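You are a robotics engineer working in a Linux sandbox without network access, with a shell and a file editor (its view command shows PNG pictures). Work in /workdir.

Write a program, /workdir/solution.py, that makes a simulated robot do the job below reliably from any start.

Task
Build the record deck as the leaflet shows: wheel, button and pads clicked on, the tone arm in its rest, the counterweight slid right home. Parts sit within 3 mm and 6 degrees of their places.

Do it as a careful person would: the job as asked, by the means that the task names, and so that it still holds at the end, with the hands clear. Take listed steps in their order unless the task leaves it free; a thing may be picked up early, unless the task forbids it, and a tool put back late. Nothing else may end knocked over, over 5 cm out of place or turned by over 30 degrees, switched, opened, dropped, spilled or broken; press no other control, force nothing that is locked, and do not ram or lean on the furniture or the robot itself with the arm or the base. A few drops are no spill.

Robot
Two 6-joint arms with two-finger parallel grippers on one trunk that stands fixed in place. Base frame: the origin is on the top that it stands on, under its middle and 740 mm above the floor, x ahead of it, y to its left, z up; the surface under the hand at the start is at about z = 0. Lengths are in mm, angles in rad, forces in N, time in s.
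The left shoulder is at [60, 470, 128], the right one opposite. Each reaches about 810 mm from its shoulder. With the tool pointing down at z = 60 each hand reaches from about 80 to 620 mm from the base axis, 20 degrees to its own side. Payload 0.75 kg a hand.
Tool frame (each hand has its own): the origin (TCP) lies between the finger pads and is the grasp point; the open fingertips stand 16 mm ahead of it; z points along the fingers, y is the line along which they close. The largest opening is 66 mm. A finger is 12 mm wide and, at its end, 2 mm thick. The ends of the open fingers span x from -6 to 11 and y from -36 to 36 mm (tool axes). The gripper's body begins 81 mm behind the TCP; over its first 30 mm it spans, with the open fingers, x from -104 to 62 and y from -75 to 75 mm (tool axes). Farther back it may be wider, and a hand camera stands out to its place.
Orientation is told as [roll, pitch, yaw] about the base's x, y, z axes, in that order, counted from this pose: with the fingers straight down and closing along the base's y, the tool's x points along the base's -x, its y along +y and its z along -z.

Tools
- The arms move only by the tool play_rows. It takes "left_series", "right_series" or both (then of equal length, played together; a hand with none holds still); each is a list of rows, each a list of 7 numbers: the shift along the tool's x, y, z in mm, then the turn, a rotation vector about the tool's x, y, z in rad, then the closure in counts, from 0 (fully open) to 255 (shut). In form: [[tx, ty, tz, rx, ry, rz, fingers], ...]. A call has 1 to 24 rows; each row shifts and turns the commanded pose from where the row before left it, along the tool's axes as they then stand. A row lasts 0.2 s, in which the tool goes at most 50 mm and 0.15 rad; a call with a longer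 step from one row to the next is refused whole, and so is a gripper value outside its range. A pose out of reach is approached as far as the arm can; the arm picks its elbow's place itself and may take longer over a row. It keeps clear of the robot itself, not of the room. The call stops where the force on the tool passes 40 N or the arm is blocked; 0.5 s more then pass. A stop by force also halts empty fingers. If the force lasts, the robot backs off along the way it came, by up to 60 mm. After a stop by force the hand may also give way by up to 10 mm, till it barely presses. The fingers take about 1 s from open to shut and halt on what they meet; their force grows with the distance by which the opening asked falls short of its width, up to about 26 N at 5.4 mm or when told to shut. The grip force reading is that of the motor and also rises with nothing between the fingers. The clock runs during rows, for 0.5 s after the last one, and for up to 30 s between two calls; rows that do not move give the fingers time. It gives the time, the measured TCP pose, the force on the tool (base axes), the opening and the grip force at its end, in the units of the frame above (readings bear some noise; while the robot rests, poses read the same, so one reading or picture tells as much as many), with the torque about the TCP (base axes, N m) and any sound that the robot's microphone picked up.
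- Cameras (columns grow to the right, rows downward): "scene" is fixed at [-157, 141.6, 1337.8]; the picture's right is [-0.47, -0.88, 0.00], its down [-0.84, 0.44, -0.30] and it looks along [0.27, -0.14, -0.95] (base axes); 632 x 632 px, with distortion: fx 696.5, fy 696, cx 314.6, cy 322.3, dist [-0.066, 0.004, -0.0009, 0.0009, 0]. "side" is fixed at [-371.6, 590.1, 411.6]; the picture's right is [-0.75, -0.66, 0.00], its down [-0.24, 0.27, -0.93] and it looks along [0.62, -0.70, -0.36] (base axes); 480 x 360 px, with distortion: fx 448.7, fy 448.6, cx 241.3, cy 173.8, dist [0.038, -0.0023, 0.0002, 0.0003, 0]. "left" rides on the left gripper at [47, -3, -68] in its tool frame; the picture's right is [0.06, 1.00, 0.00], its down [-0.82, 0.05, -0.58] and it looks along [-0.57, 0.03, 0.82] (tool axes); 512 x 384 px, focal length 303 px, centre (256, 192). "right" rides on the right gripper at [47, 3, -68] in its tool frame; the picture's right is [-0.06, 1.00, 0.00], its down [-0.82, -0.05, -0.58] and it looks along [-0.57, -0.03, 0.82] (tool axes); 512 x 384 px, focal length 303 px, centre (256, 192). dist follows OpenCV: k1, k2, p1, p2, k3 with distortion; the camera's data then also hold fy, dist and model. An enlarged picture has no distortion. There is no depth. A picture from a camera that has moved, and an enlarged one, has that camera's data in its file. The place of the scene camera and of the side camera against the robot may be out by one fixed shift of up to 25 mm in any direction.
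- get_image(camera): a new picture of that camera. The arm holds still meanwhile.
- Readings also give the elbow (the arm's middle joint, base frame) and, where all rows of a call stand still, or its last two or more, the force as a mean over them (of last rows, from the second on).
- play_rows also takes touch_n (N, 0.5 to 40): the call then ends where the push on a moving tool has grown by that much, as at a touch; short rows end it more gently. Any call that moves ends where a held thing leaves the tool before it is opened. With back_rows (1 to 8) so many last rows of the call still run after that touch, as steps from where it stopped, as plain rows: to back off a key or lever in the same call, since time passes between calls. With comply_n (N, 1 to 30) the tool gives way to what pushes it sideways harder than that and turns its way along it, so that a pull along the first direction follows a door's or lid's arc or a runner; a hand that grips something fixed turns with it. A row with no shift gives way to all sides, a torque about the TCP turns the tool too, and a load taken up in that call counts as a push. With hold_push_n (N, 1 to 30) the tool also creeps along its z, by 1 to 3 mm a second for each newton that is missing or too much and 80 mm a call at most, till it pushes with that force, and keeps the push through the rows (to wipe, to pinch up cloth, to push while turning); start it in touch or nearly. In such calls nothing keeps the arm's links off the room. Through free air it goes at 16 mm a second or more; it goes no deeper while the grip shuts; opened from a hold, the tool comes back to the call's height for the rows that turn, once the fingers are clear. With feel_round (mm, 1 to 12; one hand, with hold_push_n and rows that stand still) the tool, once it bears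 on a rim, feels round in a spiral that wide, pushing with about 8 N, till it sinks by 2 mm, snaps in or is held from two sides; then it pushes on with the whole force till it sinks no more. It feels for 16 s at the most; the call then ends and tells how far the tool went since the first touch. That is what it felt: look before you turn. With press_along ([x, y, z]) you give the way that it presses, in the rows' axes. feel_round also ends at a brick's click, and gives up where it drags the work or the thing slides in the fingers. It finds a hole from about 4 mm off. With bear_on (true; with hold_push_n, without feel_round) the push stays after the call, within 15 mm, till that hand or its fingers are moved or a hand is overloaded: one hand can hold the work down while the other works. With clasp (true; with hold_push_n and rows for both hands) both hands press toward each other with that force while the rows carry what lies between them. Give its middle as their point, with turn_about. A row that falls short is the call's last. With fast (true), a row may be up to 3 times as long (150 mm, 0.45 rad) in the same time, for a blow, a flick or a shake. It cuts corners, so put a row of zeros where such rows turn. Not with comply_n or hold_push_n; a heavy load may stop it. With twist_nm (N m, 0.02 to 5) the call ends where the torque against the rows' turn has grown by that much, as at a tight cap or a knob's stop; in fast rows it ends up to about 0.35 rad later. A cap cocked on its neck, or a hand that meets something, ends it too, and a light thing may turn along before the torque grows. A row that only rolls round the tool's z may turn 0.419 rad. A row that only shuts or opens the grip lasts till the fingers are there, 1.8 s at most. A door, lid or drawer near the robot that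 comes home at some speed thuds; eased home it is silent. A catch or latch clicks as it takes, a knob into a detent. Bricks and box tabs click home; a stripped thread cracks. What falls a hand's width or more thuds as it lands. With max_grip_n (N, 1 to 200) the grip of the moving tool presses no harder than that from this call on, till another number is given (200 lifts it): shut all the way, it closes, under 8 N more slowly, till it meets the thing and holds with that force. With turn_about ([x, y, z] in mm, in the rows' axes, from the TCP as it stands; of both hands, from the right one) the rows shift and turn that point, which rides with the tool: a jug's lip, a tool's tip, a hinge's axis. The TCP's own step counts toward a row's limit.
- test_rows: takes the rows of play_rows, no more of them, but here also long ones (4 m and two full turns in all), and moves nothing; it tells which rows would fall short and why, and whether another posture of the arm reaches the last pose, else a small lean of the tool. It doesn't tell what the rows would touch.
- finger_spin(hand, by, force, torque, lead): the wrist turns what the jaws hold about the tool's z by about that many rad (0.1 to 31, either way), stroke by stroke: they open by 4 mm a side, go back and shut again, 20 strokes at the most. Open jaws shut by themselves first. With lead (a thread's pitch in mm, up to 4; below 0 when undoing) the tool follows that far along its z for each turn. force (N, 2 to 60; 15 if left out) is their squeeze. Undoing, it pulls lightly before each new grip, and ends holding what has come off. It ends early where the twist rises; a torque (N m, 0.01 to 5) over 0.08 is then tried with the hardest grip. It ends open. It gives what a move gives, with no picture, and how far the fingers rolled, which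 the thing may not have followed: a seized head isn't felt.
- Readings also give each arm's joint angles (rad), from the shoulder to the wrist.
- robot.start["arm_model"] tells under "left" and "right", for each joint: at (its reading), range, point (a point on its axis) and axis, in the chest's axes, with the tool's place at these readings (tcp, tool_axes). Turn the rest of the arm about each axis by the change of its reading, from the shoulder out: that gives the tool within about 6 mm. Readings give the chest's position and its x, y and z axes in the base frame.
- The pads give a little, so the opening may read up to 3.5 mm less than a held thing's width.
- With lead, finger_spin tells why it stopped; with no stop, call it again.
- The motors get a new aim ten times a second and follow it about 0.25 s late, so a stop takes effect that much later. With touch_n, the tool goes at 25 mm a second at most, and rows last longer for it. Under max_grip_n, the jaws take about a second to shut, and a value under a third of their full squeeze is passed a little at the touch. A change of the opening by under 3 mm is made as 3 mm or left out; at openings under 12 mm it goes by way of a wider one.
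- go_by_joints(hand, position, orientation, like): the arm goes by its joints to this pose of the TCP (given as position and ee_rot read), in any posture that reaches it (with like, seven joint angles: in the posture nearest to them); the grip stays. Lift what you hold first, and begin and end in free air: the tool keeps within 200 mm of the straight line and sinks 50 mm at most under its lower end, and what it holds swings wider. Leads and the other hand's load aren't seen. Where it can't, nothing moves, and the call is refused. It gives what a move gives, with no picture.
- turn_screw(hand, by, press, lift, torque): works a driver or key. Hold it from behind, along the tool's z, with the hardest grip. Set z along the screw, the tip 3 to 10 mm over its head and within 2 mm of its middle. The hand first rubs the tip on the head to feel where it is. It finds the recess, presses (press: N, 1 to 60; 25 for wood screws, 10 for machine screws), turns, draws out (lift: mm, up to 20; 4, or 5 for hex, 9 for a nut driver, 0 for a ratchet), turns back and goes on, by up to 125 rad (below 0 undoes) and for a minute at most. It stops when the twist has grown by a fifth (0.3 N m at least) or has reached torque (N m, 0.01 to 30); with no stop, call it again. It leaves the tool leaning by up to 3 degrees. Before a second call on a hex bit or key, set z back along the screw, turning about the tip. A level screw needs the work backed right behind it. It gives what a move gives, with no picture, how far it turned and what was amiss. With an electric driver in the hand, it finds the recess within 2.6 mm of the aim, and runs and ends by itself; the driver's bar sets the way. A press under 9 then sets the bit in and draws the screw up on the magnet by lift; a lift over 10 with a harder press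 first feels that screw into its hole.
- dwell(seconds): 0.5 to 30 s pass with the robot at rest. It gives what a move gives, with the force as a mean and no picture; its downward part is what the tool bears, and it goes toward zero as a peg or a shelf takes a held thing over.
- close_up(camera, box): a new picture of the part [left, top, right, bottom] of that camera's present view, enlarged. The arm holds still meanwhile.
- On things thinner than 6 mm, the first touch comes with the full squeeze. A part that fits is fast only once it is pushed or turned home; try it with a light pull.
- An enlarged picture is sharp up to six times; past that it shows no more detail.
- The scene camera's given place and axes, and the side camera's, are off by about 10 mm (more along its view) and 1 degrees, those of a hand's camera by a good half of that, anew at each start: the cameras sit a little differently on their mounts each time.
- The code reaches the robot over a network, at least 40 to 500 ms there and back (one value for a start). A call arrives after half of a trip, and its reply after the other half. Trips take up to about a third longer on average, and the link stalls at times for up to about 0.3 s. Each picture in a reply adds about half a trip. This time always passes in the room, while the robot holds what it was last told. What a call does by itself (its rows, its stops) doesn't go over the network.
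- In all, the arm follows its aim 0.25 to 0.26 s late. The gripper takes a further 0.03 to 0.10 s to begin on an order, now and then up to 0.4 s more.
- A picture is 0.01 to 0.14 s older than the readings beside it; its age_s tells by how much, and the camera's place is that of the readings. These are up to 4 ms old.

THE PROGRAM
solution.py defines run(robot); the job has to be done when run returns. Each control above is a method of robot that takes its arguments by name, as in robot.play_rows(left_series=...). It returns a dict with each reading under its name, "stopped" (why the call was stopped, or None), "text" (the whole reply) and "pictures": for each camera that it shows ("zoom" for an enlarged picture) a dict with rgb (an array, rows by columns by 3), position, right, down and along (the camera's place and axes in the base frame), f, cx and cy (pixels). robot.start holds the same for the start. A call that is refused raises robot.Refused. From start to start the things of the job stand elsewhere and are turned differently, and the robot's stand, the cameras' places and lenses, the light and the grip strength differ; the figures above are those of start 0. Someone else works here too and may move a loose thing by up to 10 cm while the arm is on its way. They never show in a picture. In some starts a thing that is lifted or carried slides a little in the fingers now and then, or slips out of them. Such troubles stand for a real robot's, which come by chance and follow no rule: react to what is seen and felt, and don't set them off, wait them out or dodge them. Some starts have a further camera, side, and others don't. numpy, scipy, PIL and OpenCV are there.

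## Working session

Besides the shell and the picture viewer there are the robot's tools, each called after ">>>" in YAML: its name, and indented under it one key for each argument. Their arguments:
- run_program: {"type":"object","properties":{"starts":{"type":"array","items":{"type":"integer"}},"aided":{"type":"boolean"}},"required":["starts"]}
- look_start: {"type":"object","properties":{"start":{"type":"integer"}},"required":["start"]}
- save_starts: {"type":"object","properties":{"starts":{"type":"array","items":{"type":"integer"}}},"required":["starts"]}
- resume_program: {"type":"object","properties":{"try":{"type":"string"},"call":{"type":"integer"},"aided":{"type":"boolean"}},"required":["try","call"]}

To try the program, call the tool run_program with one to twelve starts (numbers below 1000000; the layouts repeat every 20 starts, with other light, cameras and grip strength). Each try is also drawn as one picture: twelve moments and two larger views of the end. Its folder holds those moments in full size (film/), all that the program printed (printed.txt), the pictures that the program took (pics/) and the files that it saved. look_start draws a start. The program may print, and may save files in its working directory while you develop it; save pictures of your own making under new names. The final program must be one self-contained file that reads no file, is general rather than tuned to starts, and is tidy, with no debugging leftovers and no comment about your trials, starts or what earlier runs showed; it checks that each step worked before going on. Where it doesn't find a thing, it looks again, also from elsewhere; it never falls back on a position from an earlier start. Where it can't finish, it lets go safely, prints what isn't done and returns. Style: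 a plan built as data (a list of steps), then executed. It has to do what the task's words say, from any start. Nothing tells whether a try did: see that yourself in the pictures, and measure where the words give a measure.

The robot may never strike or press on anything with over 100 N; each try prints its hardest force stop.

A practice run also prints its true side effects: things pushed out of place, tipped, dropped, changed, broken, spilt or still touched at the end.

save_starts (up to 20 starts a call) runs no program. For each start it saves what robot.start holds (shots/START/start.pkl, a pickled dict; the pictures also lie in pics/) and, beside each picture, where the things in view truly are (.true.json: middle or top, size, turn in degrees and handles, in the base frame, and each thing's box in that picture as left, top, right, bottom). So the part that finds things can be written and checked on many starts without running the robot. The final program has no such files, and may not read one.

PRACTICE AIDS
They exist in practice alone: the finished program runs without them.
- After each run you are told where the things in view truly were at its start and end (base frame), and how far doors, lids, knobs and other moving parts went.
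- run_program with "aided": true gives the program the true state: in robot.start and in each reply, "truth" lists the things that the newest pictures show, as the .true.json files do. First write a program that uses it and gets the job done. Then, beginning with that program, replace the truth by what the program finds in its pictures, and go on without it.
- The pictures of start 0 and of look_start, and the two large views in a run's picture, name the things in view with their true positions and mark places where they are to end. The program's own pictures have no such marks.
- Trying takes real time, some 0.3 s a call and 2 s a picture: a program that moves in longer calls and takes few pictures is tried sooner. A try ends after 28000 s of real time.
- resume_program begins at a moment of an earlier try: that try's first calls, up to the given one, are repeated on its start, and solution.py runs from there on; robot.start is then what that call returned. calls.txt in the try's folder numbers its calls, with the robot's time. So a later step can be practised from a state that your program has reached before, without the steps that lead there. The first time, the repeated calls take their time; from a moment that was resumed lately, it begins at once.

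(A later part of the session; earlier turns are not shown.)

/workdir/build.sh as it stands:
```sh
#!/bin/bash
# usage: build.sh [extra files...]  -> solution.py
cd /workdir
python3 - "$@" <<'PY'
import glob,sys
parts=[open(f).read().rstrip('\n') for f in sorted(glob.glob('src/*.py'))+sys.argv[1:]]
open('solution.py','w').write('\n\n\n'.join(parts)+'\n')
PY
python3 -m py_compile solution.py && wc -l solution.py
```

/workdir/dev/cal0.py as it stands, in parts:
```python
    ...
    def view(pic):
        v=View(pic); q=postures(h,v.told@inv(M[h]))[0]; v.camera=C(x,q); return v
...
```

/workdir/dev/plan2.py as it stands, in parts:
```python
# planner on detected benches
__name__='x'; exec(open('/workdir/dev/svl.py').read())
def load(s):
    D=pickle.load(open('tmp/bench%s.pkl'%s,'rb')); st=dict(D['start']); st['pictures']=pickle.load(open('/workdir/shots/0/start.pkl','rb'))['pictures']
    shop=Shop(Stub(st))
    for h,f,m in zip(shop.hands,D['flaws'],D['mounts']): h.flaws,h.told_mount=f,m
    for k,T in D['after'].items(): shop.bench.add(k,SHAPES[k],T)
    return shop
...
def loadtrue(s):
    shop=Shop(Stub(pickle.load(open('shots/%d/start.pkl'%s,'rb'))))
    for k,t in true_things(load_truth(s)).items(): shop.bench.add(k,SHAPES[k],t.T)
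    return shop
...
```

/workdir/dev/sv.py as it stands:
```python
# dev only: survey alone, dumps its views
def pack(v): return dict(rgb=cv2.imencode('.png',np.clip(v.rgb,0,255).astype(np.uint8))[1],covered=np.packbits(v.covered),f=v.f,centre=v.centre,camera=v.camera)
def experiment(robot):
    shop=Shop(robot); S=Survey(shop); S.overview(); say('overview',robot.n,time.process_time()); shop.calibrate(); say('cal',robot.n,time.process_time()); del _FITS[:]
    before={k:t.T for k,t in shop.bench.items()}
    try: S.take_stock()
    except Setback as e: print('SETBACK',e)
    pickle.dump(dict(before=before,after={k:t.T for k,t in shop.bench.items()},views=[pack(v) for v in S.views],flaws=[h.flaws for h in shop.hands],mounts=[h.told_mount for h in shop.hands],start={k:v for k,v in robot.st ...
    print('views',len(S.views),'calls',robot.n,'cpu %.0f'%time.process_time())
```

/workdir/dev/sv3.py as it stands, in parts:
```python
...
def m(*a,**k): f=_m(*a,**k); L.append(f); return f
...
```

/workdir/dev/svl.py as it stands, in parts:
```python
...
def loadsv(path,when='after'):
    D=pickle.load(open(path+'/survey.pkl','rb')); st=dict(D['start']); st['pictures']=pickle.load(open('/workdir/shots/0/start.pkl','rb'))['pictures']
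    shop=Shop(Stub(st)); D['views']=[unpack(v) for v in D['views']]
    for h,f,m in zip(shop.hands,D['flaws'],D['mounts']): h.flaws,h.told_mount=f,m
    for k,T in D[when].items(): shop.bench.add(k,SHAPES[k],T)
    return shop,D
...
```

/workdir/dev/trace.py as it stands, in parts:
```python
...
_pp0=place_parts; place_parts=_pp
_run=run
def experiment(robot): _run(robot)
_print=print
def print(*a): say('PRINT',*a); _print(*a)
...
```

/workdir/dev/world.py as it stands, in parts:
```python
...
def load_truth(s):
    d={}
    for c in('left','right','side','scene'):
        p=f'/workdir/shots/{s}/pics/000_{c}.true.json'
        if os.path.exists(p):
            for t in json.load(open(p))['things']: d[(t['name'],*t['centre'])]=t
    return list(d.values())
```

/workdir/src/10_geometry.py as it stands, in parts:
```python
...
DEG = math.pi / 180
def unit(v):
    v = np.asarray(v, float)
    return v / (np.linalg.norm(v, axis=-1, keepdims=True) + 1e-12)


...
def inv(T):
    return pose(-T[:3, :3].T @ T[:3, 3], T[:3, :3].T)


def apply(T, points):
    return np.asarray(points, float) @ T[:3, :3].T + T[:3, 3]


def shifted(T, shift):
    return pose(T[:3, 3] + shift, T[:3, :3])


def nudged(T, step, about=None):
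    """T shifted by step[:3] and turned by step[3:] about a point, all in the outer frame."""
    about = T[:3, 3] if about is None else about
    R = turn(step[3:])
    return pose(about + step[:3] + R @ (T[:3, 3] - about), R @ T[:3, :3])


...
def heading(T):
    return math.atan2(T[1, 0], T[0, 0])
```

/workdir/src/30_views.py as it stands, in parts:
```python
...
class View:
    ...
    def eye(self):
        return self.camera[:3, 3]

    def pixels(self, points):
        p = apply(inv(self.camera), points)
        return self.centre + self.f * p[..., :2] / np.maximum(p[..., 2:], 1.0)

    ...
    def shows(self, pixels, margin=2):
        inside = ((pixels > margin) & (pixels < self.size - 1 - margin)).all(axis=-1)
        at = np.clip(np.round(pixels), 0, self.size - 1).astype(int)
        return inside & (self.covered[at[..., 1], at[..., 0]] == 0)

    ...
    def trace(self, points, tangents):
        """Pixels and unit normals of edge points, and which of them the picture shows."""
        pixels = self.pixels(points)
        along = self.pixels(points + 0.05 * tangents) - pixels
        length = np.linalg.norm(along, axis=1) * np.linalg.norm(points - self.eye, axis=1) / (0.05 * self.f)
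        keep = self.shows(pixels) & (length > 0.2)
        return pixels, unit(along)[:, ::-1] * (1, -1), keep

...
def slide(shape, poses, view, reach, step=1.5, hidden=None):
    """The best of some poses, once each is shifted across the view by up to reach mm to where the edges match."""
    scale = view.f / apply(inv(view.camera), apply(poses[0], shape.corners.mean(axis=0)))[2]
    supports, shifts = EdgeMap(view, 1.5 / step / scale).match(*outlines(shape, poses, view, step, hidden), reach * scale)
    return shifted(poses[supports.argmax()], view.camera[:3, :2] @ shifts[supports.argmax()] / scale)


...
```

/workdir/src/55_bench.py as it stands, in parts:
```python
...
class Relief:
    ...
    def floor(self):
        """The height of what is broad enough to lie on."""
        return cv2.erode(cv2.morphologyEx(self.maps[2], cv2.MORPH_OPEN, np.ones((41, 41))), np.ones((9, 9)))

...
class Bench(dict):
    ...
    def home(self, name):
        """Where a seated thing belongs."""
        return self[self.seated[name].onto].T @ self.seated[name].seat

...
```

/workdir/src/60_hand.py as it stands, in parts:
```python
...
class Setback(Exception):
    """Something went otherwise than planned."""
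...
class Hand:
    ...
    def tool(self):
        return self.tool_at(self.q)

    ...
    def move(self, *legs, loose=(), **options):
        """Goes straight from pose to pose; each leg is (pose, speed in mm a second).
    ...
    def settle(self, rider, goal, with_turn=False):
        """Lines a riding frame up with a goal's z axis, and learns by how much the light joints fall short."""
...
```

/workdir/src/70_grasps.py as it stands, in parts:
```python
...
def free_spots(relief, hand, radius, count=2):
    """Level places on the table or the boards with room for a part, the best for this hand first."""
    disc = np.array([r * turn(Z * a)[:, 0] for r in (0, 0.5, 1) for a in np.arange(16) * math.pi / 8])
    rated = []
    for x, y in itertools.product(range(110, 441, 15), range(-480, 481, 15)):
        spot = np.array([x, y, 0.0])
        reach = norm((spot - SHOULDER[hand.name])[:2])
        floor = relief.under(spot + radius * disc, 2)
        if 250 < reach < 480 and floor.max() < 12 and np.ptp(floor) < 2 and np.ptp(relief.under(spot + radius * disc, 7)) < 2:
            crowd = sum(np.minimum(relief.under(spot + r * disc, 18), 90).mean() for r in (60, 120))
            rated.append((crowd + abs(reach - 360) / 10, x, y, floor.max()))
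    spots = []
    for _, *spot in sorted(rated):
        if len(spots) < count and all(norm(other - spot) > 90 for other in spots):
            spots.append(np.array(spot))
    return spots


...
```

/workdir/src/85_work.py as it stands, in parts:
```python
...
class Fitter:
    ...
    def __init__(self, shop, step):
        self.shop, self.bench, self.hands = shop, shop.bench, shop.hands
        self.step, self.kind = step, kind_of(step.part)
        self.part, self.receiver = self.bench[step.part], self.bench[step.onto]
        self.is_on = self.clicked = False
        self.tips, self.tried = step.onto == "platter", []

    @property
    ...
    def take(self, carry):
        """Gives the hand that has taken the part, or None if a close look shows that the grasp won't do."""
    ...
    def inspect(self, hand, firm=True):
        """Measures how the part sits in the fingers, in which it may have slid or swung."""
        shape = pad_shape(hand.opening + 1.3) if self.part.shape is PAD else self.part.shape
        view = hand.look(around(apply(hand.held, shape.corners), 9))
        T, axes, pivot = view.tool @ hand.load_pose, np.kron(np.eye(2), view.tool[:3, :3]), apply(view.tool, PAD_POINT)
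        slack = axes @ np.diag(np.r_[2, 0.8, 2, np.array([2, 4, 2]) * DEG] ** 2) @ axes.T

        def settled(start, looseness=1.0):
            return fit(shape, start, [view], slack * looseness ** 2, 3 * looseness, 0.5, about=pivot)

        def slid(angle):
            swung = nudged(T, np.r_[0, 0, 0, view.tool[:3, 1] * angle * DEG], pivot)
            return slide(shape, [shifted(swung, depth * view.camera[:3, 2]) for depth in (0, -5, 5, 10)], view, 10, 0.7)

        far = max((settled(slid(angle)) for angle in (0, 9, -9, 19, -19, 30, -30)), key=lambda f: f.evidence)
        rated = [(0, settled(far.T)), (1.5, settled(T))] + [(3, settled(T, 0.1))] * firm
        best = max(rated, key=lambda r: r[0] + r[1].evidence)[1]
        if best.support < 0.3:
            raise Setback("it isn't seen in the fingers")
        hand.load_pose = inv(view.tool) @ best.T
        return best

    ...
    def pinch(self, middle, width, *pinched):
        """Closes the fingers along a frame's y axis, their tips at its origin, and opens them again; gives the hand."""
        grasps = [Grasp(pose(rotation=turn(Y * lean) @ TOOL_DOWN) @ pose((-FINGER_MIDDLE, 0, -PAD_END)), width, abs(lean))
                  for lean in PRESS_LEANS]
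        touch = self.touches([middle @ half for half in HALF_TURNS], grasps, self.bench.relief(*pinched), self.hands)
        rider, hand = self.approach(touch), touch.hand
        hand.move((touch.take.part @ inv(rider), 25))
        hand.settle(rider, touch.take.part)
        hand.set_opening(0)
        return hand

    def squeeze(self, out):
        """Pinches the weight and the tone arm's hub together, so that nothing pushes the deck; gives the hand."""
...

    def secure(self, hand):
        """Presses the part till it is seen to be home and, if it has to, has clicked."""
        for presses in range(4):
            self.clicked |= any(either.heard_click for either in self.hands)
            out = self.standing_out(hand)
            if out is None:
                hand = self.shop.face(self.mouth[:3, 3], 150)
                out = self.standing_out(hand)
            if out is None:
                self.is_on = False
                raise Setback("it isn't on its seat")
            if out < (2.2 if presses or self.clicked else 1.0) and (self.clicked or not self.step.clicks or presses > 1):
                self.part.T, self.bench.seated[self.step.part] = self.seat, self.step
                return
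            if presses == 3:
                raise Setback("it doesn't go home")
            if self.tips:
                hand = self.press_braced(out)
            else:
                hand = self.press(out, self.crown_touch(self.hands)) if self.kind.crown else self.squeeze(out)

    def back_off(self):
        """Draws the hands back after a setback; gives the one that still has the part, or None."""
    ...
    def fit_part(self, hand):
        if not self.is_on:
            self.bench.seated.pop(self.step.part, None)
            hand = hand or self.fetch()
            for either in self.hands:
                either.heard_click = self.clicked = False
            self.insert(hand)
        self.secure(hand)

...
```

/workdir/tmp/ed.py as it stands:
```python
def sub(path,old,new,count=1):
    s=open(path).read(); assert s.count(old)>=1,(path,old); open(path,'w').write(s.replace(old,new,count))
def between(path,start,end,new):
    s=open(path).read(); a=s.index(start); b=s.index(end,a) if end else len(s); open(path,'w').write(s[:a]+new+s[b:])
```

```bash
cd /workdir && cat > tmp/e.py <<'E'
exec(open('/workdir/tmp/ed.py').read())
between('src/85_work.py','        def slid(angle):','        best = max(rated, key=lambda r: r[0] + r[1].evidence)[1]\n        if best.support < 0.3:\n            raise Setback("it isn\'t seen','''        def slid(angle):
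            swung = nudged(T, np.r_[0, 0, 0, across * angle * DEG], pivot)
            return slide(shape, [shifted(swung, depth * along + aside * np.cross(across, along))
                                 for depth in (0, -5, 5, 10) for aside in range(-9, 10, 3)], view, 1.8, 0.7)

        across = view.tool[:3, 1]
        along = unit(view.camera[:3, 2] - across * (across @ view.camera[:3, 2]))
        far = max((settled(slid(angle)) for angle in (0, 9, -9, 19, -19, 30, -30)), key=lambda f: f.evidence)
        rated = [(0, settled(far.T)), (11, settled(T))] + [(12.5, settled(T, 0.1))] * firm
''')
sub('src/85_work.py','''        hand.move((touch.take.part @ inv(rider), 25))
        hand.settle(rider, touch.take.part)
''','''        hand.settle(rider, touch.take.part)
        hand.move((touch.take.part @ inv(rider), 25))
''')
between('src/85_work.py','    def secure(self, hand):','            self.clicked |= any','''    def is_home(self, out):
        """A part that should click has to be heard or pressed twice, and the weight has to be squeezed."""
        if self.step.clicks:
            return out < 2.2 and (self.clicked or self.presses > 1)
        return out < 2.2 if self.presses else out < 1 and self.kind.crown is not None

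    def secure(self, hand):
        """Presses the part till it is home."""
        for is_last in (False, False, False, True):
''')
sub('src/85_work.py','''            if out < (2.2 if presses or self.clicked else 1.0) and (self.clicked or not self.step.clicks or presses > 1):
''','''            if self.is_home(out):
''')
sub('src/85_work.py','''            if presses == 3:
''','''            if is_last:
''')
sub('src/85_work.py','''if self.kind.crown else self.squeeze(out)
''','''if self.kind.crown else self.squeeze(out)
            self.presses += 1
''')
sub('src/85_work.py','''        self.tips, self.tried = step.onto == "platter", []
''','''        self.tips, self.tried, self.presses = step.onto == "platter", [], 0
''')
sub('src/85_work.py','''            for either in self.hands:
                either.heard_click = self.clicked = False
''','''            self.clicked, self.presses = False, 0
            for either in self.hands:
                either.heard_click = False
''')
sub('src/85_work.py','''        return out < 2.2 if self.presses else out < 1 and self.kind.crown is not None
''','''        if self.presses or self.step.part in self.bench.seated:
            return out < 2.2
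        return out < 1 and self.kind.crown is not None
''')
sub('src/70_grasps.py','''rated.append((crowd + abs(reach - 360) / 10, x, y, floor.max()))''','''rated.append((crowd + abs(reach - 360) / 10 + max(0, abs(y) - 400) / 4, x, y, floor.max()))''')
E
python3 tmp/e.py; cat > tmp/p4.py <<'E'
exec(open('/workdir/dev/plan2.py').read())
for s in (12,1,4,19):
    shop=loadtrue(s); B=shop.bench; P=inv(B['plinth'].T); b=B['bearing']
    print(s,'plinth',B['plinth'].T[:3,3],'bearing origin',apply(P,b.T[:3,3]),'axis',b.T[:3,2],'board',apply(P,B['right board'].T[:3,3]),heading(B['right board'].T)/DEG)
    print([t for t in load_truth(s) if 'bearing' in t['name']][0])
E
python3 tmp/p4.py | cut -c1-330; python3 - <<'E'
import json,cv2,numpy as np
ims=[]
for s in (12,1,4,19):
    for c in ('scene','side','right','left'):
        try: th=json.load(open(f'/workdir/shots/{s}/pics/000_{c}.true.json'))['things']
        except: continue
        b=[t for t in th if 'bearing' in t['name']]
        if b and len(ims)<8:
            k=[k for k in b[0] if 'box' in k][0]; l,t,r,bo=b[0][k]; im=cv2.imread(f'/workdir/shots/{s}/pics/000_{c}.png'); w=max(30,int(2*(r-l))); im=cv2.copyMakeBorder(im,200,200,200,200,0); x,y=int((l+r)/2)+200,int((t+bo)/2)+200; w=min(w,190)
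            o=cv2.resize(im[y-w:y+w,x-w:x+w],(300,300),interpolation=cv2.INTER_CUBIC); cv2.putText(o,f'{s} {c}',(4,14),0,.5,(0,255,255)); ims.append(o)
ims+=[ims[0]*0]*(-len(ims)%4); cv2.imwrite('/workdir/tmp/m.png',np.vstack([np.hstack(ims[i:i+4]) for i in range(0,len(ims),4)]))
E
```

```text
12 plinth [270. -30.  38.] bearing origin [ -92.235 -156.129  -21.843] axis [ 0.983 -0.121 -0.139] board [  35. -276.  -38.] 1.0
{'name': 'brass bearing', 'centre': [193.0, -188.0, 14.0], 'size': [24.0, 23.0, 31.0], 'yaw': 173.0, 'tilt': 98, 'foot_top_z': [-2.0, 30.0], 'box': [437, 318, 458, 338]}
1 plinth [320.  20.  38.] bearing origin [ -67.879 -156.395  -30.425] axis [-0.976  0.155  0.156] board [  30. -280.  -38.] 0.0
{'name': 'brass bearing', 'centre': [237.0, -134.0, 10.0], 'size': [24.0, 23.0, 31.0], 'yaw': -9.0, 'tilt': 81, 'foot_top_z': [-4.0, 24.0], 'box': [367, 278, 384, 291]}
4 plinth [270. -30.  38.] bearing origin [-121.077 -162.658  -30.425] axis [0.973 0.172 0.156] board [  28. -287.  -38.] 4.0
{'name': 'brass bearing', 'centre': [164.0, -190.0, 10.0], 'size': [24.0, 23.0, 31.0], 'yaw': -170.0, 'tilt': 81, 'foot_top_z': [-8.0, 29.0], 'box': [311, 383, 328, 403]}
19 plinth [320.  20.  38.] bearing origin [ -48.775 -151.4    -30.425] axis [-0.982 -0.103  0.156] board [  30. -280.  -38.] 0.0
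{'name': 'brass bearing', 'centre': [256.0, -133.0, 10.0], 'size': [24.0, 23.0, 31.0], 'yaw': 6.0, 'tilt': 81, 'foot_top_z': [-8.0, 29.0], 'box': [304, 179, 318, 195]}Traceback (most recent call last):
  File "<stdin>", line 9, in <module>
IndexError: list index out of range
```

View /workdir/tmp/m.png

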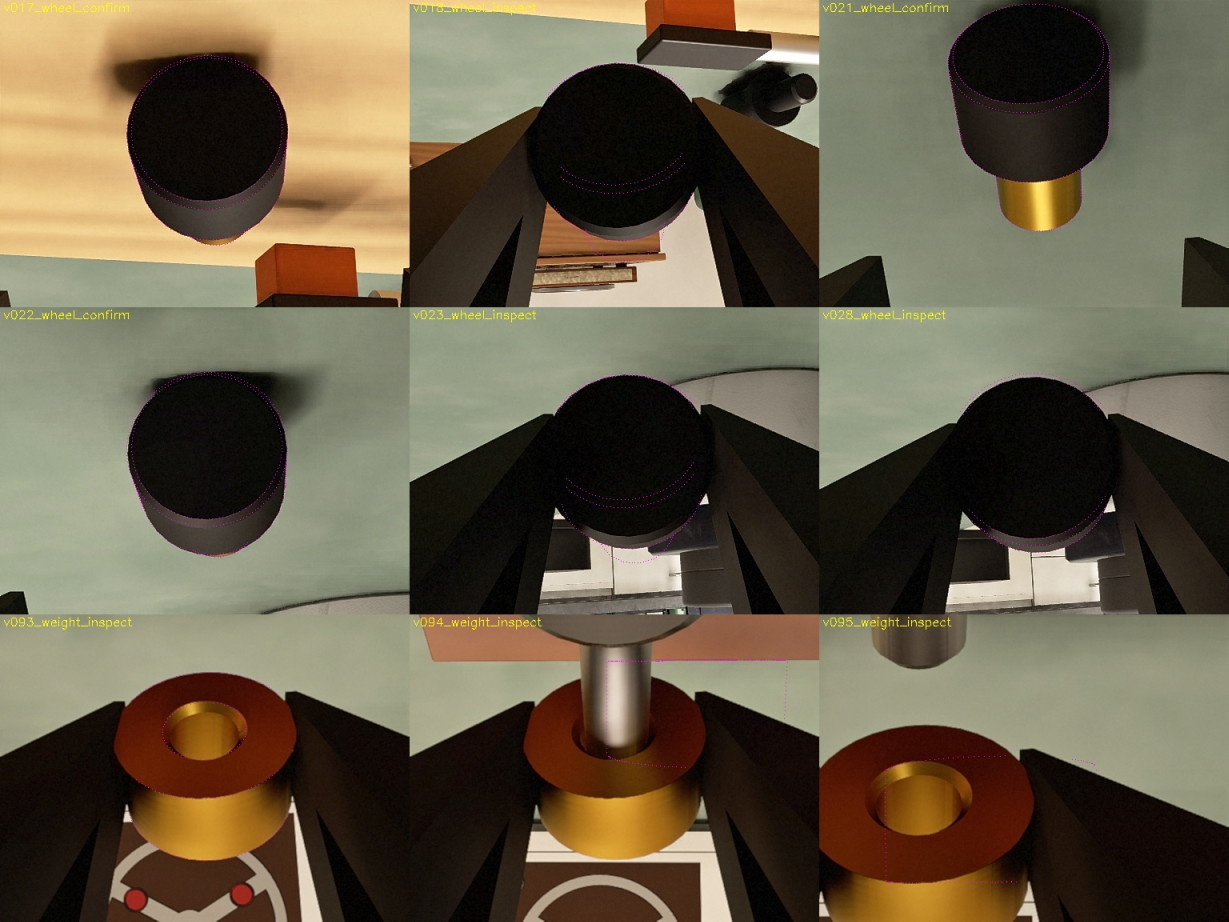

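```bash
cd /workdir && cat > tmp/e.py <<'E'
exec(open('/workdir/tmp/ed.py').read())
sub('dev/trace.py','''_run=run
''','''def pack(v): return dict(rgb=cv2.imencode('.png',np.clip(v.rgb,0,255).astype(np.uint8))[1],covered=np.packbits(v.covered),f=v.f,centre=v.centre,camera=v.camera)
def _dump(S,name,before):
    shop=S.shop; pickle.dump(dict(before=before,after={k:t.T for k,t in shop.bench.items()},seated=list(shop.bench.seated),views=[pack(v) for v in S.views],flaws=[h.flaws for h in shop.hands],mounts=[h.told_mount for h in shop.hands],start={k:v for k,v in shop.robot.start.items() if k!='pictures'}),open(name,'wb'))
def _dumping(name,file):
    f=getattr(Survey,name)
    def g(S,*a):
        before={k:t.T for k,t in S.bench.items()}; n=_R[0].n
        try: return f(S,*a)
        finally: _dump(S,file.replace('#',str(n)),before)
    setattr(Survey,name,g)
_dumping('take_stock','survey.pkl'); _dumping('locate','locate#.pkl')
_run=run
''')
sub('dev/svl.py',"D=pickle.load(open(path+'/survey.pkl','rb'))","D=pickle.load(open(path if path.endswith('.pkl') else path+'/survey.pkl','rb'))")
E
python3 tmp/e.py; echo '{"pkl":1,"attempts":6}' > dev/cfg.json; ./build.sh dev/trace.py
```

```text
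2461 solution.py
```

>>> run_program:
  starts: [72,64,65,78,68,63]

```text
start 72: the program ran to its end; ended at 327 s after 198 calls; force stops 0; side effects: none; picture: runs/039_start72/film.png
truly, at the start (base frame, mm): brass bearing middle [193.0, -188.0, 14.0], turned 173.0 degrees; platter spindle middle [334.0, -315.0, 45.0], turned 116.0 degrees; spoked platter middle [332.0, 257.0, 31.0], turned -84.0 degrees; arm pillar middle [304.0, -224.0, 44.0], turned -9.0 degrees; arm rest middle [399.0, -229.0, 44.0], turned -89.0 degrees; silver tone arm middle [313.0, -371.0, 30.0], turned -89.0 degrees; counterweight middle [406.0, -266.0, 19.0], turned -21.0 degrees; drive wheel middle [180.0, -356.0, 19.0], turned -9.0 degrees; cream start button middle [278.0, -273.0, 17.0], turned -171.0 degrees; red record pad middle [152.0, 333.0, 14.0], turned 146.0 degrees; red record pad middle [209.0, 265.0, 14.0], turned -67.0 degrees; red record pad middle [193.0, 146.0, 14.0], turned -106.0 degrees; record deck plinth middle [270.0, -30.0, 26.0], turned -90.0 degrees; leaflet middle [560.0, -30.0, 133.0], turned -90.0 degrees; parts board middle [305.0, -306.0, 17.0], turned -89.0 degrees; parts board middle [292.0, 252.0, 14.0], turned -84.0 degrees
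truly, at the end (base frame, mm): brass bearing middle [124.0, -223.0, 10.0], turned -147.0 degrees; platter spindle middle [334.0, -315.0, 45.0], turned 116.0 degrees; spoked platter middle [332.0, 257.0, 31.0], turned -84.0 degrees; arm pillar middle [304.0, -224.0, 44.0], turned -9.0 degrees; arm rest middle [399.0, -229.0, 44.0], turned -89.0 degrees; silver tone arm middle [313.0, -371.0, 30.0], turned -89.0 degrees; counterweight middle [406.0, -266.0, 19.0], turned -21.0 degrees; drive wheel middle [180.0, -356.0, 19.0], turned -9.0 degrees; cream start button middle [278.0, -273.0, 17.0], turned -171.0 degrees; red record pad middle [152.0, 333.0, 14.0], turned 146.0 degrees; red record pad middle [209.0, 265.0, 14.0], turned -67.0 degrees; red record pad middle [193.0, 146.0, 14.0], turned -106.0 degrees; parts board middle [305.0, -306.0, 17.0], turned -89.0 degrees; parts board middle [292.0, 252.0, 14.0], turned -84.0 degrees
bearing: the right arm has no clear way
bearing: the right arm has no clear way
bearing: the right arm has no clear way
bearing: the right arm has no clear way
bearing: the right arm has no clear way
bearing: the right arm has no clear way
Stopped, as the bearing can't be put in its place. Not in place: bearing, spindle, wheel, button, platter, pad 1, pad 2, pad 3, rest, pillar, tone arm, weight.

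start 64: the program ran to its end; ended at 1215 s after 734 calls; force stops 0; side effects: none; picture: runs/039_start64/film.png
truly, at the start (base frame, mm): brass bearing middle [164.0, -190.0, 10.0], turned -170.0 degrees; platter spindle middle [370.0, -458.0, 10.0], turned -180.0 degrees; spoked platter middle [339.0, 282.0, 31.0], turned -86.0 degrees; arm pillar middle [295.0, -210.0, 44.0], turned -137.0 degrees; arm rest middle [387.0, -235.0, 44.0], turned -86.0 degrees; silver tone arm middle [308.0, -381.0, 30.0], turned -86.0 degrees; counterweight middle [454.0, -287.0, 6.0], turned -77.0 degrees; drive wheel middle [197.0, -282.0, 19.0], turned -2.0 degrees; cream start button middle [327.0, -316.0, 17.0], turned -74.0 degrees; red record pad middle [159.0, 337.0, 14.0], turned 180.0 degrees; red record pad middle [184.0, 254.0, 14.0], turned -75.0 degrees; red record pad middle [205.0, 183.0, 14.0], turned -174.0 degrees; record deck plinth middle [270.0, -30.0, 26.0], turned -90.0 degrees; leaflet middle [566.0, -75.0, 133.0], turned -89.0 degrees; parts board middle [299.0, 278.0, 14.0], turned -86.0 degrees; parts board middle [298.0, -317.0, 17.0], turned -86.0 degrees
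truly, at the end (base frame, mm): brass bearing middle [270.0, 5.0, 32.0], turned 171.0 degrees; platter spindle middle [270.0, 5.0, 53.0], turned 98.0 degrees; spoked platter middle [270.0, 6.0, 66.0], turned -91.0 degrees; arm pillar middle [315.0, -125.0, 52.0], turned -124.0 degrees; arm rest middle [235.0, -125.0, 52.0], turned -89.0 degrees; silver tone arm middle [262.0, -125.0, 84.0], turned -90.0 degrees; counterweight middle [333.0, -124.0, 84.0], turned -91.0 degrees; drive wheel middle [341.0, 76.0, 56.0], turned -65.0 degrees; cream start button middle [191.0, -86.0, 50.0], turned -19.0 degrees; red record pad middle [243.0, 54.0, 75.0], turned 171.0 degrees; red record pad middle [326.0, 5.0, 75.0], turned 145.0 degrees; red record pad middle [241.0, -43.0, 75.0], turned -38.0 degrees; parts board middle [298.0, -317.0, 17.0], turned -86.0 degrees; parts board middle [298.0, 279.0, 14.0], turned -86.0 degrees
bearing: the right arm has no clear way
bearing: the right arm has no clear way
weight: the right arm fell short
weight: the right arm fell short
The deck is built.

start 65: the program ran to its end; ended at 358 s after 156 calls; force stops 0; side effects: none; picture: runs/039_start65/film.png
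truly, at the start (base frame, mm): brass bearing middle [227.0, -166.0, 24.0], turned 53.0 degrees; platter spindle middle [458.0, -82.0, 10.0], turned -179.0 degrees; spoked platter middle [384.0, 316.0, 31.0], turned -91.0 degrees; arm pillar middle [313.0, -372.0, 44.0], turned -136.0 degrees; arm rest middle [443.0, -192.0, 44.0], turned -91.0 degrees; silver tone arm middle [351.0, -330.0, 30.0], turned -91.0 degrees; counterweight middle [505.0, -269.0, 6.0], turned 100.0 degrees; drive wheel middle [211.0, -265.0, 20.0], turned 60.0 degrees; cream start button middle [377.0, -216.0, 17.0], turned -134.0 degrees; red record pad middle [255.0, 411.0, 14.0], turned -76.0 degrees; red record pad middle [210.0, 288.0, 14.0], turned -5.0 degrees; red record pad middle [201.0, 187.0, 6.0], turned 2.0 degrees; record deck plinth middle [320.0, 20.0, 26.0], turned -90.0 degrees; parts board middle [346.0, -265.0, 17.0], turned -91.0 degrees; leaflet middle [608.0, 28.0, 133.0], turned -89.0 degrees; parts board middle [344.0, 317.0, 14.0], turned -91.0 degrees
truly, at the end (base frame, mm): brass bearing middle [227.0, -166.0, 24.0], turned 53.0 degrees; platter spindle middle [458.0, -82.0, 10.0], turned -179.0 degrees; spoked platter middle [384.0, 316.0, 31.0], turned -91.0 degrees; arm pillar middle [313.0, -372.0, 44.0], turned -136.0 degrees; arm rest middle [443.0, -192.0, 44.0], turned -91.0 degrees; silver tone arm middle [351.0, -330.0, 30.0], turned -91.0 degrees; counterweight middle [505.0, -269.0, 6.0], turned 100.0 degrees; drive wheel middle [211.0, -265.0, 20.0], turned 60.0 degrees; cream start button middle [377.0, -216.0, 17.0], turned -134.0 degrees; red record pad middle [255.0, 411.0, 14.0], turned -76.0 degrees; red record pad middle [210.0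, 288.0, 14.0], turned -5.0 degrees; red record pad middle [201.0, 187.0, 6.0], turned 2.0 degrees; parts board middle [344.0, 317.0, 14.0], turned -91.0 degrees; parts board middle [346.0, -265.0, 17.0], turned -91.0 degrees
Stopped, as not found: rest, weight. Not in place: bearing, spindle, wheel, button, platter, pad 1, pad 2, pad 3, rest, pillar, tone arm, weight.

start 78: the program ran to its end; ended at 1448 s after 852 calls; force stops 0; side effects: none; picture: runs/039_start78/film.png
truly, at the start (base frame, mm): brass bearing middle [97.0, -225.0, 16.0], turned -65.0 degrees; platter spindle middle [269.0, -418.0, 45.0], turned -72.0 degrees; spoked platter middle [340.0, 244.0, 31.0], turned -94.0 degrees; arm pillar middle [283.0, -235.0, 44.0], turned -171.0 degrees; arm rest middle [391.0, -236.0, 44.0], turned -89.0 degrees; silver tone arm middle [306.0, -378.0, 30.0], turned -88.0 degrees; counterweight middle [418.0, -268.0, 20.0], turned 87.0 degrees; drive wheel middle [167.0, -352.0, 19.0], turned 167.0 degrees; cream start button middle [328.0, -275.0, 17.0], turned -163.0 degrees; red record pad middle [204.0, 345.0, 14.0], turned -154.0 degrees; red record pad middle [15.0, 189.0, 6.0], turned -19.0 degrees; red record pad middle [191.0, 193.0, 14.0], turned -94.0 degrees; record deck plinth middle [270.0, -30.0, 26.0], turned -90.0 degrees; parts board middle [298.0, -313.0, 17.0], turned -89.0 degrees; parts board middle [300.0, 247.0, 14.0], turned -94.0 degrees; leaflet middle [563.0, -51.0, 133.0], turned -91.0 degrees
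truly, at the end (base frame, mm): brass bearing middle [270.0, 5.0, 32.0], turned 6.0 degrees; platter spindle middle [270.0, 5.0, 53.0], turned -16.0 degrees; spoked platter middle [270.0, 6.0, 66.0], turned -89.0 degrees; arm pillar middle [315.0, -125.0, 52.0], turned -146.0 degrees; arm rest middle [235.0, -125.0, 52.0], turned -88.0 degrees; silver tone arm middle [262.0, -124.0, 84.0], turned -91.0 degrees; counterweight middle [333.0, -125.0, 84.0], turned -91.0 degrees; drive wheel middle [341.0, 76.0, 56.0], turned -74.0 degrees; cream start button middle [191.0, -86.0, 50.0], turned 169.0 degrees; red record pad middle [326.0, 6.0, 75.0], turned -34.0 degrees; red record pad middle [241.0, 54.0, 75.0], turned 18.0 degrees; red record pad middle [242.0, -43.0, 75.0], turned 49.0 degrees; parts board middle [299.0, -313.0, 17.0], turned -88.0 degrees; parts board middle [300.0, 247.0, 14.0], turned -94.0 degrees
bearing: it doesn't slip onto its seat
The deck is built.

start 68: the program ran to its end; ended at 1170 s after 649 calls; force stops 0; side effects: none; picture: runs/039_start68/film.png
truly, at the start (base frame, mm): brass bearing middle [165.0, -240.0, 24.0], turned 57.0 degrees; platter spindle middle [295.0, -175.0, 31.0], turned 104.0 degrees; spoked platter middle [340.0, 250.0, 31.0], turned -90.0 degrees; arm pillar middle [508.0, -316.0, 11.0], turned 98.0 degrees; arm rest middle [395.0, -235.0, 44.0], turned -90.0 degrees; silver tone arm middle [306.0, -375.0, 30.0], turned -90.0 degrees; counterweight middle [375.0, -305.0, 19.0], turned -90.0 degrees; drive wheel middle [164.0, -310.0, 20.0], turned -80.0 degrees; cream start button middle [283.0, -276.0, 17.0], turned 47.0 degrees; red record pad middle [223.0, 299.0,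 14.0], turned -69.0 degrees; red record pad middle [121.0, 243.0, 6.0], turned 159.0 degrees; red record pad middle [180.0, 151.0, 14.0], turned 32.0 degrees; parts board middle [300.0, -310.0, 17.0], turned -90.0 degrees; record deck plinth middle [270.0, -30.0, 26.0], turned -90.0 degrees; parts board middle [300.0, 250.0, 14.0], turned -90.0 degrees; leaflet middle [558.0, -4.0, 133.0], turned -91.0 degrees
truly, at the end (base frame, mm): brass bearing middle [270.0, 5.0, 32.0], turned 74.0 degrees; platter spindle middle [270.0, 5.0, 53.0], turned 62.0 degrees; spoked platter middle [270.0, 5.0, 66.0], turned 29.0 degrees; arm pillar middle [315.0, -125.0, 52.0], turned -102.0 degrees; arm rest middle [235.0, -125.0, 52.0], turned -90.0 degrees; silver tone arm middle [262.0, -126.0, 84.0], turned -90.0 degrees; counterweight middle [333.0, -125.0, 84.0], turned -90.0 degrees; drive wheel middle [341.0, 76.0, 56.0], turned -119.0 degrees; cream start button middle [191.0, -86.0, 50.0], turned 39.0 degrees; red record pad middle [241.0, -43.0, 75.0], turned 123.0 degrees; red record pad middle [243.0, 54.0, 75.0], turned 115.0 degrees; red record pad middle [326.0, 5.0, 75.0], turned -108.0 degrees; parts board middle [300.0, -310.0, 17.0], turned -90.0 degrees; parts board middle [300.0, 250.0, 14.0], turned -90.0 degrees
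The deck is built.

start 63: the program ran to its end; ended at 1215 s after 669 calls; force stops 0; side effects: none; picture: runs/039_start63/film.png
truly, at the start (base frame, mm): brass bearing middle [161.0, -234.0, 24.0], turned -69.0 degrees; platter spindle middle [417.0, -277.0, 45.0], turned -101.0 degrees; spoked platter middle [340.0, 250.0, 31.0], turned -90.0 degrees; arm pillar middle [321.0, -177.0, 36.0], turned -49.0 degrees; arm rest middle [395.0, -235.0, 44.0], turned -90.0 degrees; silver tone arm middle [306.0, -375.0, 30.0], turned -90.0 degrees; counterweight middle [345.0, -258.0, 19.0], turned 85.0 degrees; drive wheel middle [151.0, -298.0, 14.0], turned -169.0 degrees; cream start button middle [297.0, -258.0, 17.0], turned -129.0 degrees; red record pad middle [221.0, 353.0, 14.0], turned -105.0 degrees; red record pad middle [200.0, 215.0, 14.0], turned -141.0 degrees; red record pad middle [164.0, 162.0, 14.0], turned -161.0 degrees; record deck plinth middle [270.0, -30.0, 26.0], turned -90.0 degrees; parts board middle [300.0, -310.0, 17.0], turned -90.0 degrees; leaflet middle [560.0, -30.0, 133.0], turned -90.0 degrees; parts board middle [300.0, 250.0, 14.0], turned -90.0 degrees
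truly, at the end (base frame, mm): brass bearing middle [270.0, 5.0, 32.0], turned -84.0 degrees; platter spindle middle [270.0, 5.0, 53.0], turned 5.0 degrees; spoked platter middle [270.0, 5.0, 66.0], turned -90.0 degrees; arm pillar middle [315.0, -125.0, 52.0], turned -100.0 degrees; arm rest middle [235.0, -125.0, 52.0], turned -89.0 degrees; silver tone arm middle [260.0, -126.0, 84.0], turned -90.0 degrees; counterweight middle [331.0, -125.0, 84.0], turned 90.0 degrees; drive wheel middle [341.0, 76.0, 56.0], turned -72.0 degrees; cream start button middle [191.0, -86.0, 50.0], turned 124.0 degrees; red record pad middle [326.0, 5.0, 75.0], turned 11.0 degrees; red record pad middle [241.0, -43.0, 75.0], turned 11.0 degrees; red record pad middle [242.0, 54.0, 75.0], turned 177.0 degrees; parts board middle [300.0, -311.0, 17.0], turned -90.0 degrees; parts board middle [300.0, 250.0, 14.0], turned -90.0 degrees
The deck is built.
```

```bash
cd /workdir; tail -qn1 runs/039_*/log.txt; ./L 039_start72 30 200; ./L 039_start65 12 300; ./L 039_start64 14 200
```

```text
calls 669 real 1828.8565607070923 cpu 195.68946054 MB 386
calls 734 real 1781.6390125751495 cpu 227.723621445 MB 414
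calls 156 real 676.3620719909668 cpu 276.288450319 MB 473
calls 649 real 1767.8503544330597 cpu 250.708367391 MB 424
calls 198 real 655.0624890327454 cpu 182.643795292 MB 427
calls 851 real 2100.32697558403 cpu 300.576818966 MB 416
/workdir/runs/039_start72
cal [1.  1.6 1.  2.1 0.9 1.  1.1 2.5 1.  1.3 2.  2.2 1.1 3.8] []
place_parts 7 views; missing ['bearing'] 27s spindle(330.6 -320.2 44.6) wheel(175.9 -364.8 20.1) button(275.4 -278.0 20.6) platter(335.5 251.2 34.2) pad 1(195.2 142.6 17.5) pad 2(155.4 330.5 16.4) pad
place_parts 10 views; missing ['bearing'] 38s spindle(330.5 -320.0 44.7) wheel(175.9 -364.8 20.1) button(275.4 -278.0 20.6) platter(335.4 251.2 34.6) pad 1(212.3 260.4 17.6) pad 2(195.3 141.9 17.3) pa
place_parts 14 views; missing [] 49s bearing(190.7 -194.4 14.1) spindle(330.6 -320.2 44.6) wheel(176.0 -364.7 20.2) button(275.6 -278.3 20.5) platter(335.4 251.2 34.6) pad 1(195.3 141.9 17.3) pad 2(21
== bearing fit_part clock 166.3 cpu 148
 confirm #114 s0.52 d(0.1 0.7 0.5 0.4 -0.4 -0.1) v1  
 inspect #119 s0.54 h8 d(0.5 0.7 -0.8 -0.3 0.1 -0.9) v2 open 14.6 
take #119  right cost 7.8 lean 105 w16 op28 short0 tool(-11.7 0.0 7.6) 
 let go at (-147.4 -137.7 -8.8) rot(115.6 0.5 -137.0) F(-0.6 -2.2 -1.1)
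 confirm #126 s0.57 d(0.7 -1.6 -0.3 0.0 0.9 0.2) v3  
set_down #126   
 confirm #131 s0.70 d(-0.1 0.8 0.5 0.0 -0.7 -0.2) v4  
 inspect #136 s0.68 h8 d(-0.2 0.2 0.3 0.3 0.1 0.7) v5 open 23.0 
take #136  right cost 9.2 lean 42 w24 op42 short4 tool(6.1 0.0 31.8) 
PRINT bearing: the right arm has no clear way
back_off #140   
inspect #141 s0.63 h9 d(0.1 -0.0 0.4 -0.0 0.1 -0.0) v6 open 23.0 
PRINT bearing: the right arm has no clear way
back_off #145   
inspect #146 s0.61 h9 d(0.1 -0.0 0.0 0.0 -0.0 -0.0) v7 open 23.0 
  let go at (-132.6 -233.9 -8.3) rot(-20.8 -78.6 -24.5) F(-0.5 1.2 -1.8)
  confirm #151 s0.69 d(0.3 -0.8 -0.2 0.1 0.2 0.0) v8  
 set_down #151   
put_aside #151   
 confirm #154 s0.70 d(0.0 0.1 0.3 0.0 0.0 -0.0) v9  
 inspect #159 s0.67 h8 d(0.1 0.3 0.0 0.2 0.3 -0.1) v10 open 23.0 
take #159  right cost 9.3 lean 42 w24 op42 short4 tool(6.1 0.0 31.8) 
PRINT bearing: the right arm has no clear way
back_off #163   
inspect #164 s0.66 h9 d(0.0 -0.0 -0.0 0.0 0.0 0.0) v11 open 23.0 
/workdir/runs/039_start65
cal [1.  0.9 0.9 1.4 1.9 1.3 2.4 1.3 2.3 1.2 0.9 1.7 8.9 1. ] []
place_parts 7 views; missing ['bearing', 'rest'] 28s spindle(453.2 -77.0 9.2) wheel(208.7 -266.6 19.8) button(372.9 -211.7 19.6) platter(377.0 321.0 33.9) pad 1(202.8 292.8 17.4) pad 2(194.5 191.0 9.2) pad 3(246.9 415.6 17.7) pillar(309.5 -367.8 44.0) tone arm(382.5 -326.5 32.3) weight(501.5 -264.0 
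place_parts 10 views; missing ['bearing', 'rest'] 38s spindle(453.3 -77.0 9.2) wheel(208.9 -266.6 19.8) button(372.3 -212.0 19.6) platter(376.8 321.1 34.3) pad 1(202.8 292.8 17.5) pad 2(194.5 190.9 9.4) pad 3(246.8 415.6 18.3) pillar(309.5 -367.8 44.0) tone arm(382.5 -326.5 32.2) weight(501.5 -264.0
place_parts 14 views; missing ['bearing', 'rest'] 52s spindle(453.3 -77.0 9.2) wheel(209.1 -266.6 20.2) button(372.3 -212.0 19.6) platter(376.7 321.2 34.5) pad 1(202.8 292.8 17.5) pad 2(195.0 191.4 9.8) pad 3(246.8 415.6 18.3) pillar(309.6 -367.8 44.7) tone arm(382.5 -326.5 32.2) weight(500.9 -264.0
place_parts 18 views; missing ['rest', 'weight'] 62s bearing(222.7 -163.7 19.8) spindle(453.3 -77.0 9.2) wheel(209.1 -266.8 19.8) button(373.4 -212.4 19.6) platter(376.7 321.2 34.6) pad 1(194.5 191.1 10.3) pad 2(247.8 415.4 18.4) pad 3(202.8 292.8 17.5) pillar(309.7 -368.0 44.7) tone arm(382.6 -326.
place_parts 18 views; missing ['rest', 'weight'] 54s bearing(222.7 -163.7 19.8) spindle(453.3 -77.0 9.2) wheel(209.1 -266.8 19.8) button(373.4 -212.4 19.6) platter(376.7 321.2 34.6) pad 1(194.5 191.1 10.3) pad 2(247.8 415.4 18.4) pad 3(202.8 292.8 17.5) pillar(309.7 -368.0 44.7) tone arm(382.6 -326.
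PRINT Stopped, as not found: rest, weight. Not in place: bearing, spindle, wheel, button, platter, pad 1, pad 2, pad 3, rest, pillar, tone arm, weight.
calls 156 real 676.3620719909668 cpu 276.288450319 MB 473
/workdir/runs/039_start64
cal [1.5 1.4 1.9 1.5 1.5 2.1 3.4 1.8 1.8 1.1 1.  0.8 1.1 1.2] []
place_parts 7 views; missing [] 22s bearing(161.6 -192.9 10.6) spindle(367.3 -456.2 12.2) wheel(195.5 -277.4 19.6) button(324.9 -315.7 20.3) platter(333.0 282.9 33.6) pad 1(178.4 255.4 17.3) pad 2(199
place_parts 10 views; missing [] 12s bearing(161.5 -192.8 10.2) spindle(367.6 -455.9 12.5) wheel(195.3 -277.2 20.0) pad 3(154.2 336.6 19.8) tone arm(341.6 -377.9 32.9)
== bearing fit_part clock 114.9 cpu 64
 confirm #89 s0.57 d(-0.3 0.5 -0.1 0.5 0.2 0.0) v1  
 inspect #94 s0.66 h8 d(-0.0 -0.1 0.0 0.3 -0.1 -0.5) v2 open 15.0 
take #94  right cost 5.3 lean 90 w16 op34 short0 tool(8.8 0.0 8.0) 
 let go at (-146.6 -133.0 -8.6) rot(20.7 -78.5 24.5) F(0.3 -1.1 -0.1)
 confirm #101 s0.57 d(-0.7 -0.6 -0.4 -0.1 0.1 -0.1) v3  
set_down #101   
 confirm #106 s0.66 d(-0.8 -0.1 0.4 0.0 -0.0 -0.1) v4  
 inspect #111 s0.66 h8 d(0.9 -0.1 -0.6 0.4 0.9 0.2) v5 open 22.8 
take #111  right cost 9.3 lean 42 w24 op42 short4 tool(6.1 0.0 31.8) 
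PRINT bearing: the right arm has no clear way
```

```bash
cd /workdir && cat dev/sv3.py; python3 - <<'E'
__name__='x'; exec(open('/workdir/dev/svl.py').read())
shop,D=loadsv('runs/039_start65')
vs=[v for v in D['views'] if v.eye[1]<0]
for v in vs: print(v.eye.round())
ims=[]
for v in vs:
    for P in ((222,-163,25),(438,-187,50)):
        p=v.pixels(np.array(P,float))
        if v.shows(p[None])[0]:
            im=cv2.copyMakeBorder(v.rgb[:,:,::-1].copy(),100,100,100,100,0); x,y=(p+100).astype(int); ims.append((P[0],cv2.resize(im[y-80:y+80,x-80:x+80],(240,240))))
ims=[i for _,i in sorted(ims,key=lambda a:a[0])]
ims+=[ims[0]*0]*(-len(ims)%6); cv2.imwrite('tmp/m.png',np.vstack([np.hstack(ims[i:i+6]) for i in range(0,len(ims),6)]))
for k,t in shop.bench.items(): print(k,t.T[:3,3].round(),round(heading(t.T)/DEG),end='; ')
E
```

```text
# usage: sv3.py run kind x y : shows the views round a place with paint and the finds
__name__='x'; exec(open('/workdir/dev/svl.py').read())
shop,D=loadsv(sys.argv[1]); B=shop.bench; name=sys.argv[2]; K=kind_of(name); c=np.array([float(sys.argv[3]),float(sys.argv[4]),15])
views=[v for v in D['views'] if v.shows(v.pixels(around(c,20))).any()]; known=[t for t in B.values() if t.name not in(name,'unseen')]
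S=Search(known,views); _m=S.measured; L=[]
def m(*a,**k): f=_m(*a,**k); L.append(f); return f
S.measured=m; S.finds(K,8)
for f in L: print(apply(f.T,K.middle).round(),f.T[:3,2].round(2),'%.0f s%.2f p%.2f'%(f.score,f.support,f.paint))
best=max(L,key=lambda f:f.score-norm(apply(f.T,K.middle)-c)); ims=[]
for v in views[:5]:
    x,y=v.pixels(c); crop=lambda im:cv2.warpAffine(im,np.array([[1.5,0,150-1.5*x],[0,1.5,150-1.5*y]]),(300,300))
    P=paints_in(v,known)[K.shape.solids[0].paint]
    ims.append(np.vstack([crop(v.rgb[:,:,::-1].copy()),crop(draw(v,[(K.shape,best.T)])),crop(np.dstack([(P*255).astype(np.uint8)]*3))]))
    print([v.on_level(p,15)[:2].round() for p in S.spots(K,S.maps[v],S.crowds[S.maps[v]])])
cv2.imwrite('tmp/o.png',np.hstack(ims))
[ 330. -353.  310.]
[ 247. -305.  309.]
[ 409. -253.  309.]
[ 296. -188.  309.]
[ 503. -316.  309.]
[  67. -313.  310.]
[ 103. -403.  310.]
[ 437. -386.  310.]
[ 173. -167.  310.]
post [0. 0. 0.] 0; unseen [0. 0. 0.] 0; left base [ 60. 470.   0.] 0; right base [  60. -470.    0.] 0; plinth [314.  24.  38.] 0; left board [336. 322.  -0.] -1; right board [ 343. -261.   -0.] -1; leaflet [594.  -6.  -0.] 2; spindle [ 455. -113.   10.] -179; wheel [ 200. -249.   19.] 27; button [ 373. -212.    8.] -18; platter [377. 321.  21.] -1; pad 1 [195. 191.   2.] 135; pad 2 [247. 415.  10.] 3; pad 3 [203. 292.   9.] 114; pillar [ 310. -368.    8.] 49; tone arm [ 402. -327.   21.] -1; weight [ 501. -264.   -0.] -171; bearing [ 223. -163.    7.] -117; 
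```

View /workdir/tmp/m.png

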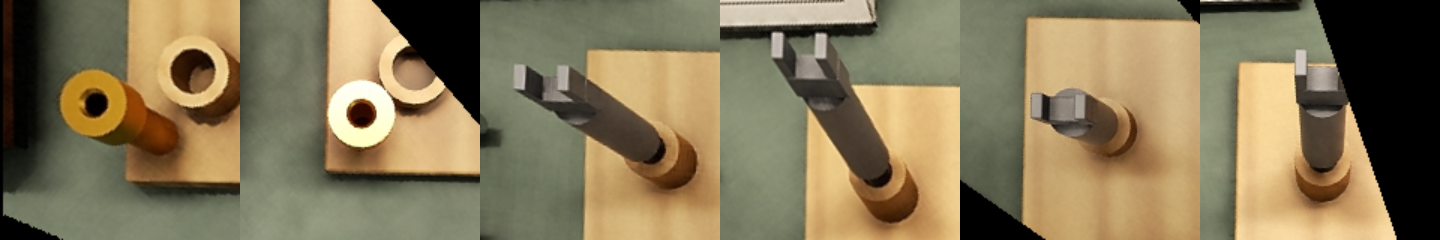

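```bash
cd /workdir && python3 dev/sv3.py runs/039_start65 rest 438 -187 2>&1 | cut -c1-200; cp tmp/o.png tmp/o1.png; python3 dev/sv3.py runs/039_start65 bearing 222 -163 2>&1 | cut -c1-200; python3 - <<'E'
import cv2,numpy as np
a,b=cv2.imread('/workdir/tmp/o1.png'),cv2.imread('/workdir/tmp/o.png'); cv2.imwrite('/workdir/tmp/m.png',cv2.resize(np.hstack([a,b]),None,fx=.65,fy=.65,interpolation=cv2.INTER_AREA))
E
```

```text
[ 442. -185.   48.] [ 0.09  0.14 -0.99] 21 s0.29 p0.57
[ 439. -187.   44.] [-0.   -0.01  1.  ] 286 s0.64 p0.72
[ 448. -176.   41.] [ 0.22  0.34 -0.91] -8 s0.23 p0.47
[ 446. -177.   45.] [-0.23 -0.36  0.9 ] 15 s0.27 p0.66
[ 454. -178.   42.] [ 0.39  0.22 -0.89] -15 s0.22 p0.43
[ 439. -187.   44.] [-0. -0.  1.] 286 s0.64 p0.72
[ 449. -174.   27.] [ 0.51  0.72 -0.47] -26 s0.20 p0.37
[ 459. -173.   38.] [ 0.51  0.31 -0.8 ] -21 s0.20 p0.37
[ 458. -175.   20.] [ 0.78  0.53 -0.32] -18 s0.21 p0.34
[ 447. -183.   32.] [ 0.74  0.46 -0.48] -35 s0.19 p0.39
[array([ 464., -150.]), array([ 454., -167.]), array([ 282., -122.]), array([ 344., -120.]), array([ 304., -122.])]
[array([ 473., -166.]), array([ 381., -118.]), array([ 359., -118.]), array([ 455., -177.]), array([ 401., -117.])]
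[array([ 446., -169.]), array([ 432., -184.]), array([ 455., -235.]), array([ 390., -315.]), array([ 483., -272.])]
[array([205.,   3.]), array([205.,  89.]), array([205.,  68.]), array([205., 149.]), array([204.,  23.])]
[array([ 464., -185.]), array([ 260., -118.]), array([ 240., -117.]), array([ 280., -115.]), array([ 443., -103.])]
[ 223. -163.   22.] [-0.    0.01  1.  ] 104 s0.70 p0.55
[ 225. -160.   29.] [ 0.22  0.69 -0.69] -9 s0.21 p0.35
[ 229. -151.   19.] [ 0.2   0.7  -0.69] -22 s0.15 p0.26
[ 225. -159.   18.] [0.43 0.9  0.04] 8 s0.28 p0.39
[ 233. -149.   15.] [-0.41 -0.55  0.73] -10 s0.19 p0.28
[ 225. -163.   22.] [-0.15 -0.03  0.99] 54 s0.52 p0.51
[ 222. -160.   23.] [ 0.68  0.66 -0.31] -8 s0.21 p0.34
[ 221. -175.   27.] [ 0.4   0.57 -0.72] -15 s0.16 p0.21
[array([ 229., -138.]), array([ 251., -138.]), array([ 209., -137.])]
[array([ 425., -188.]), array([442., -65.]), array([ 300., -192.]), array([ 360., -190.])]
[array([ 229., -160.]), array([ 425., -185.])]
[array([ 233., -142.]), array([ 224., -161.]), array([ 214., -178.]), array([ 244., -159.]), array([ 213., -143.])]
[]
```

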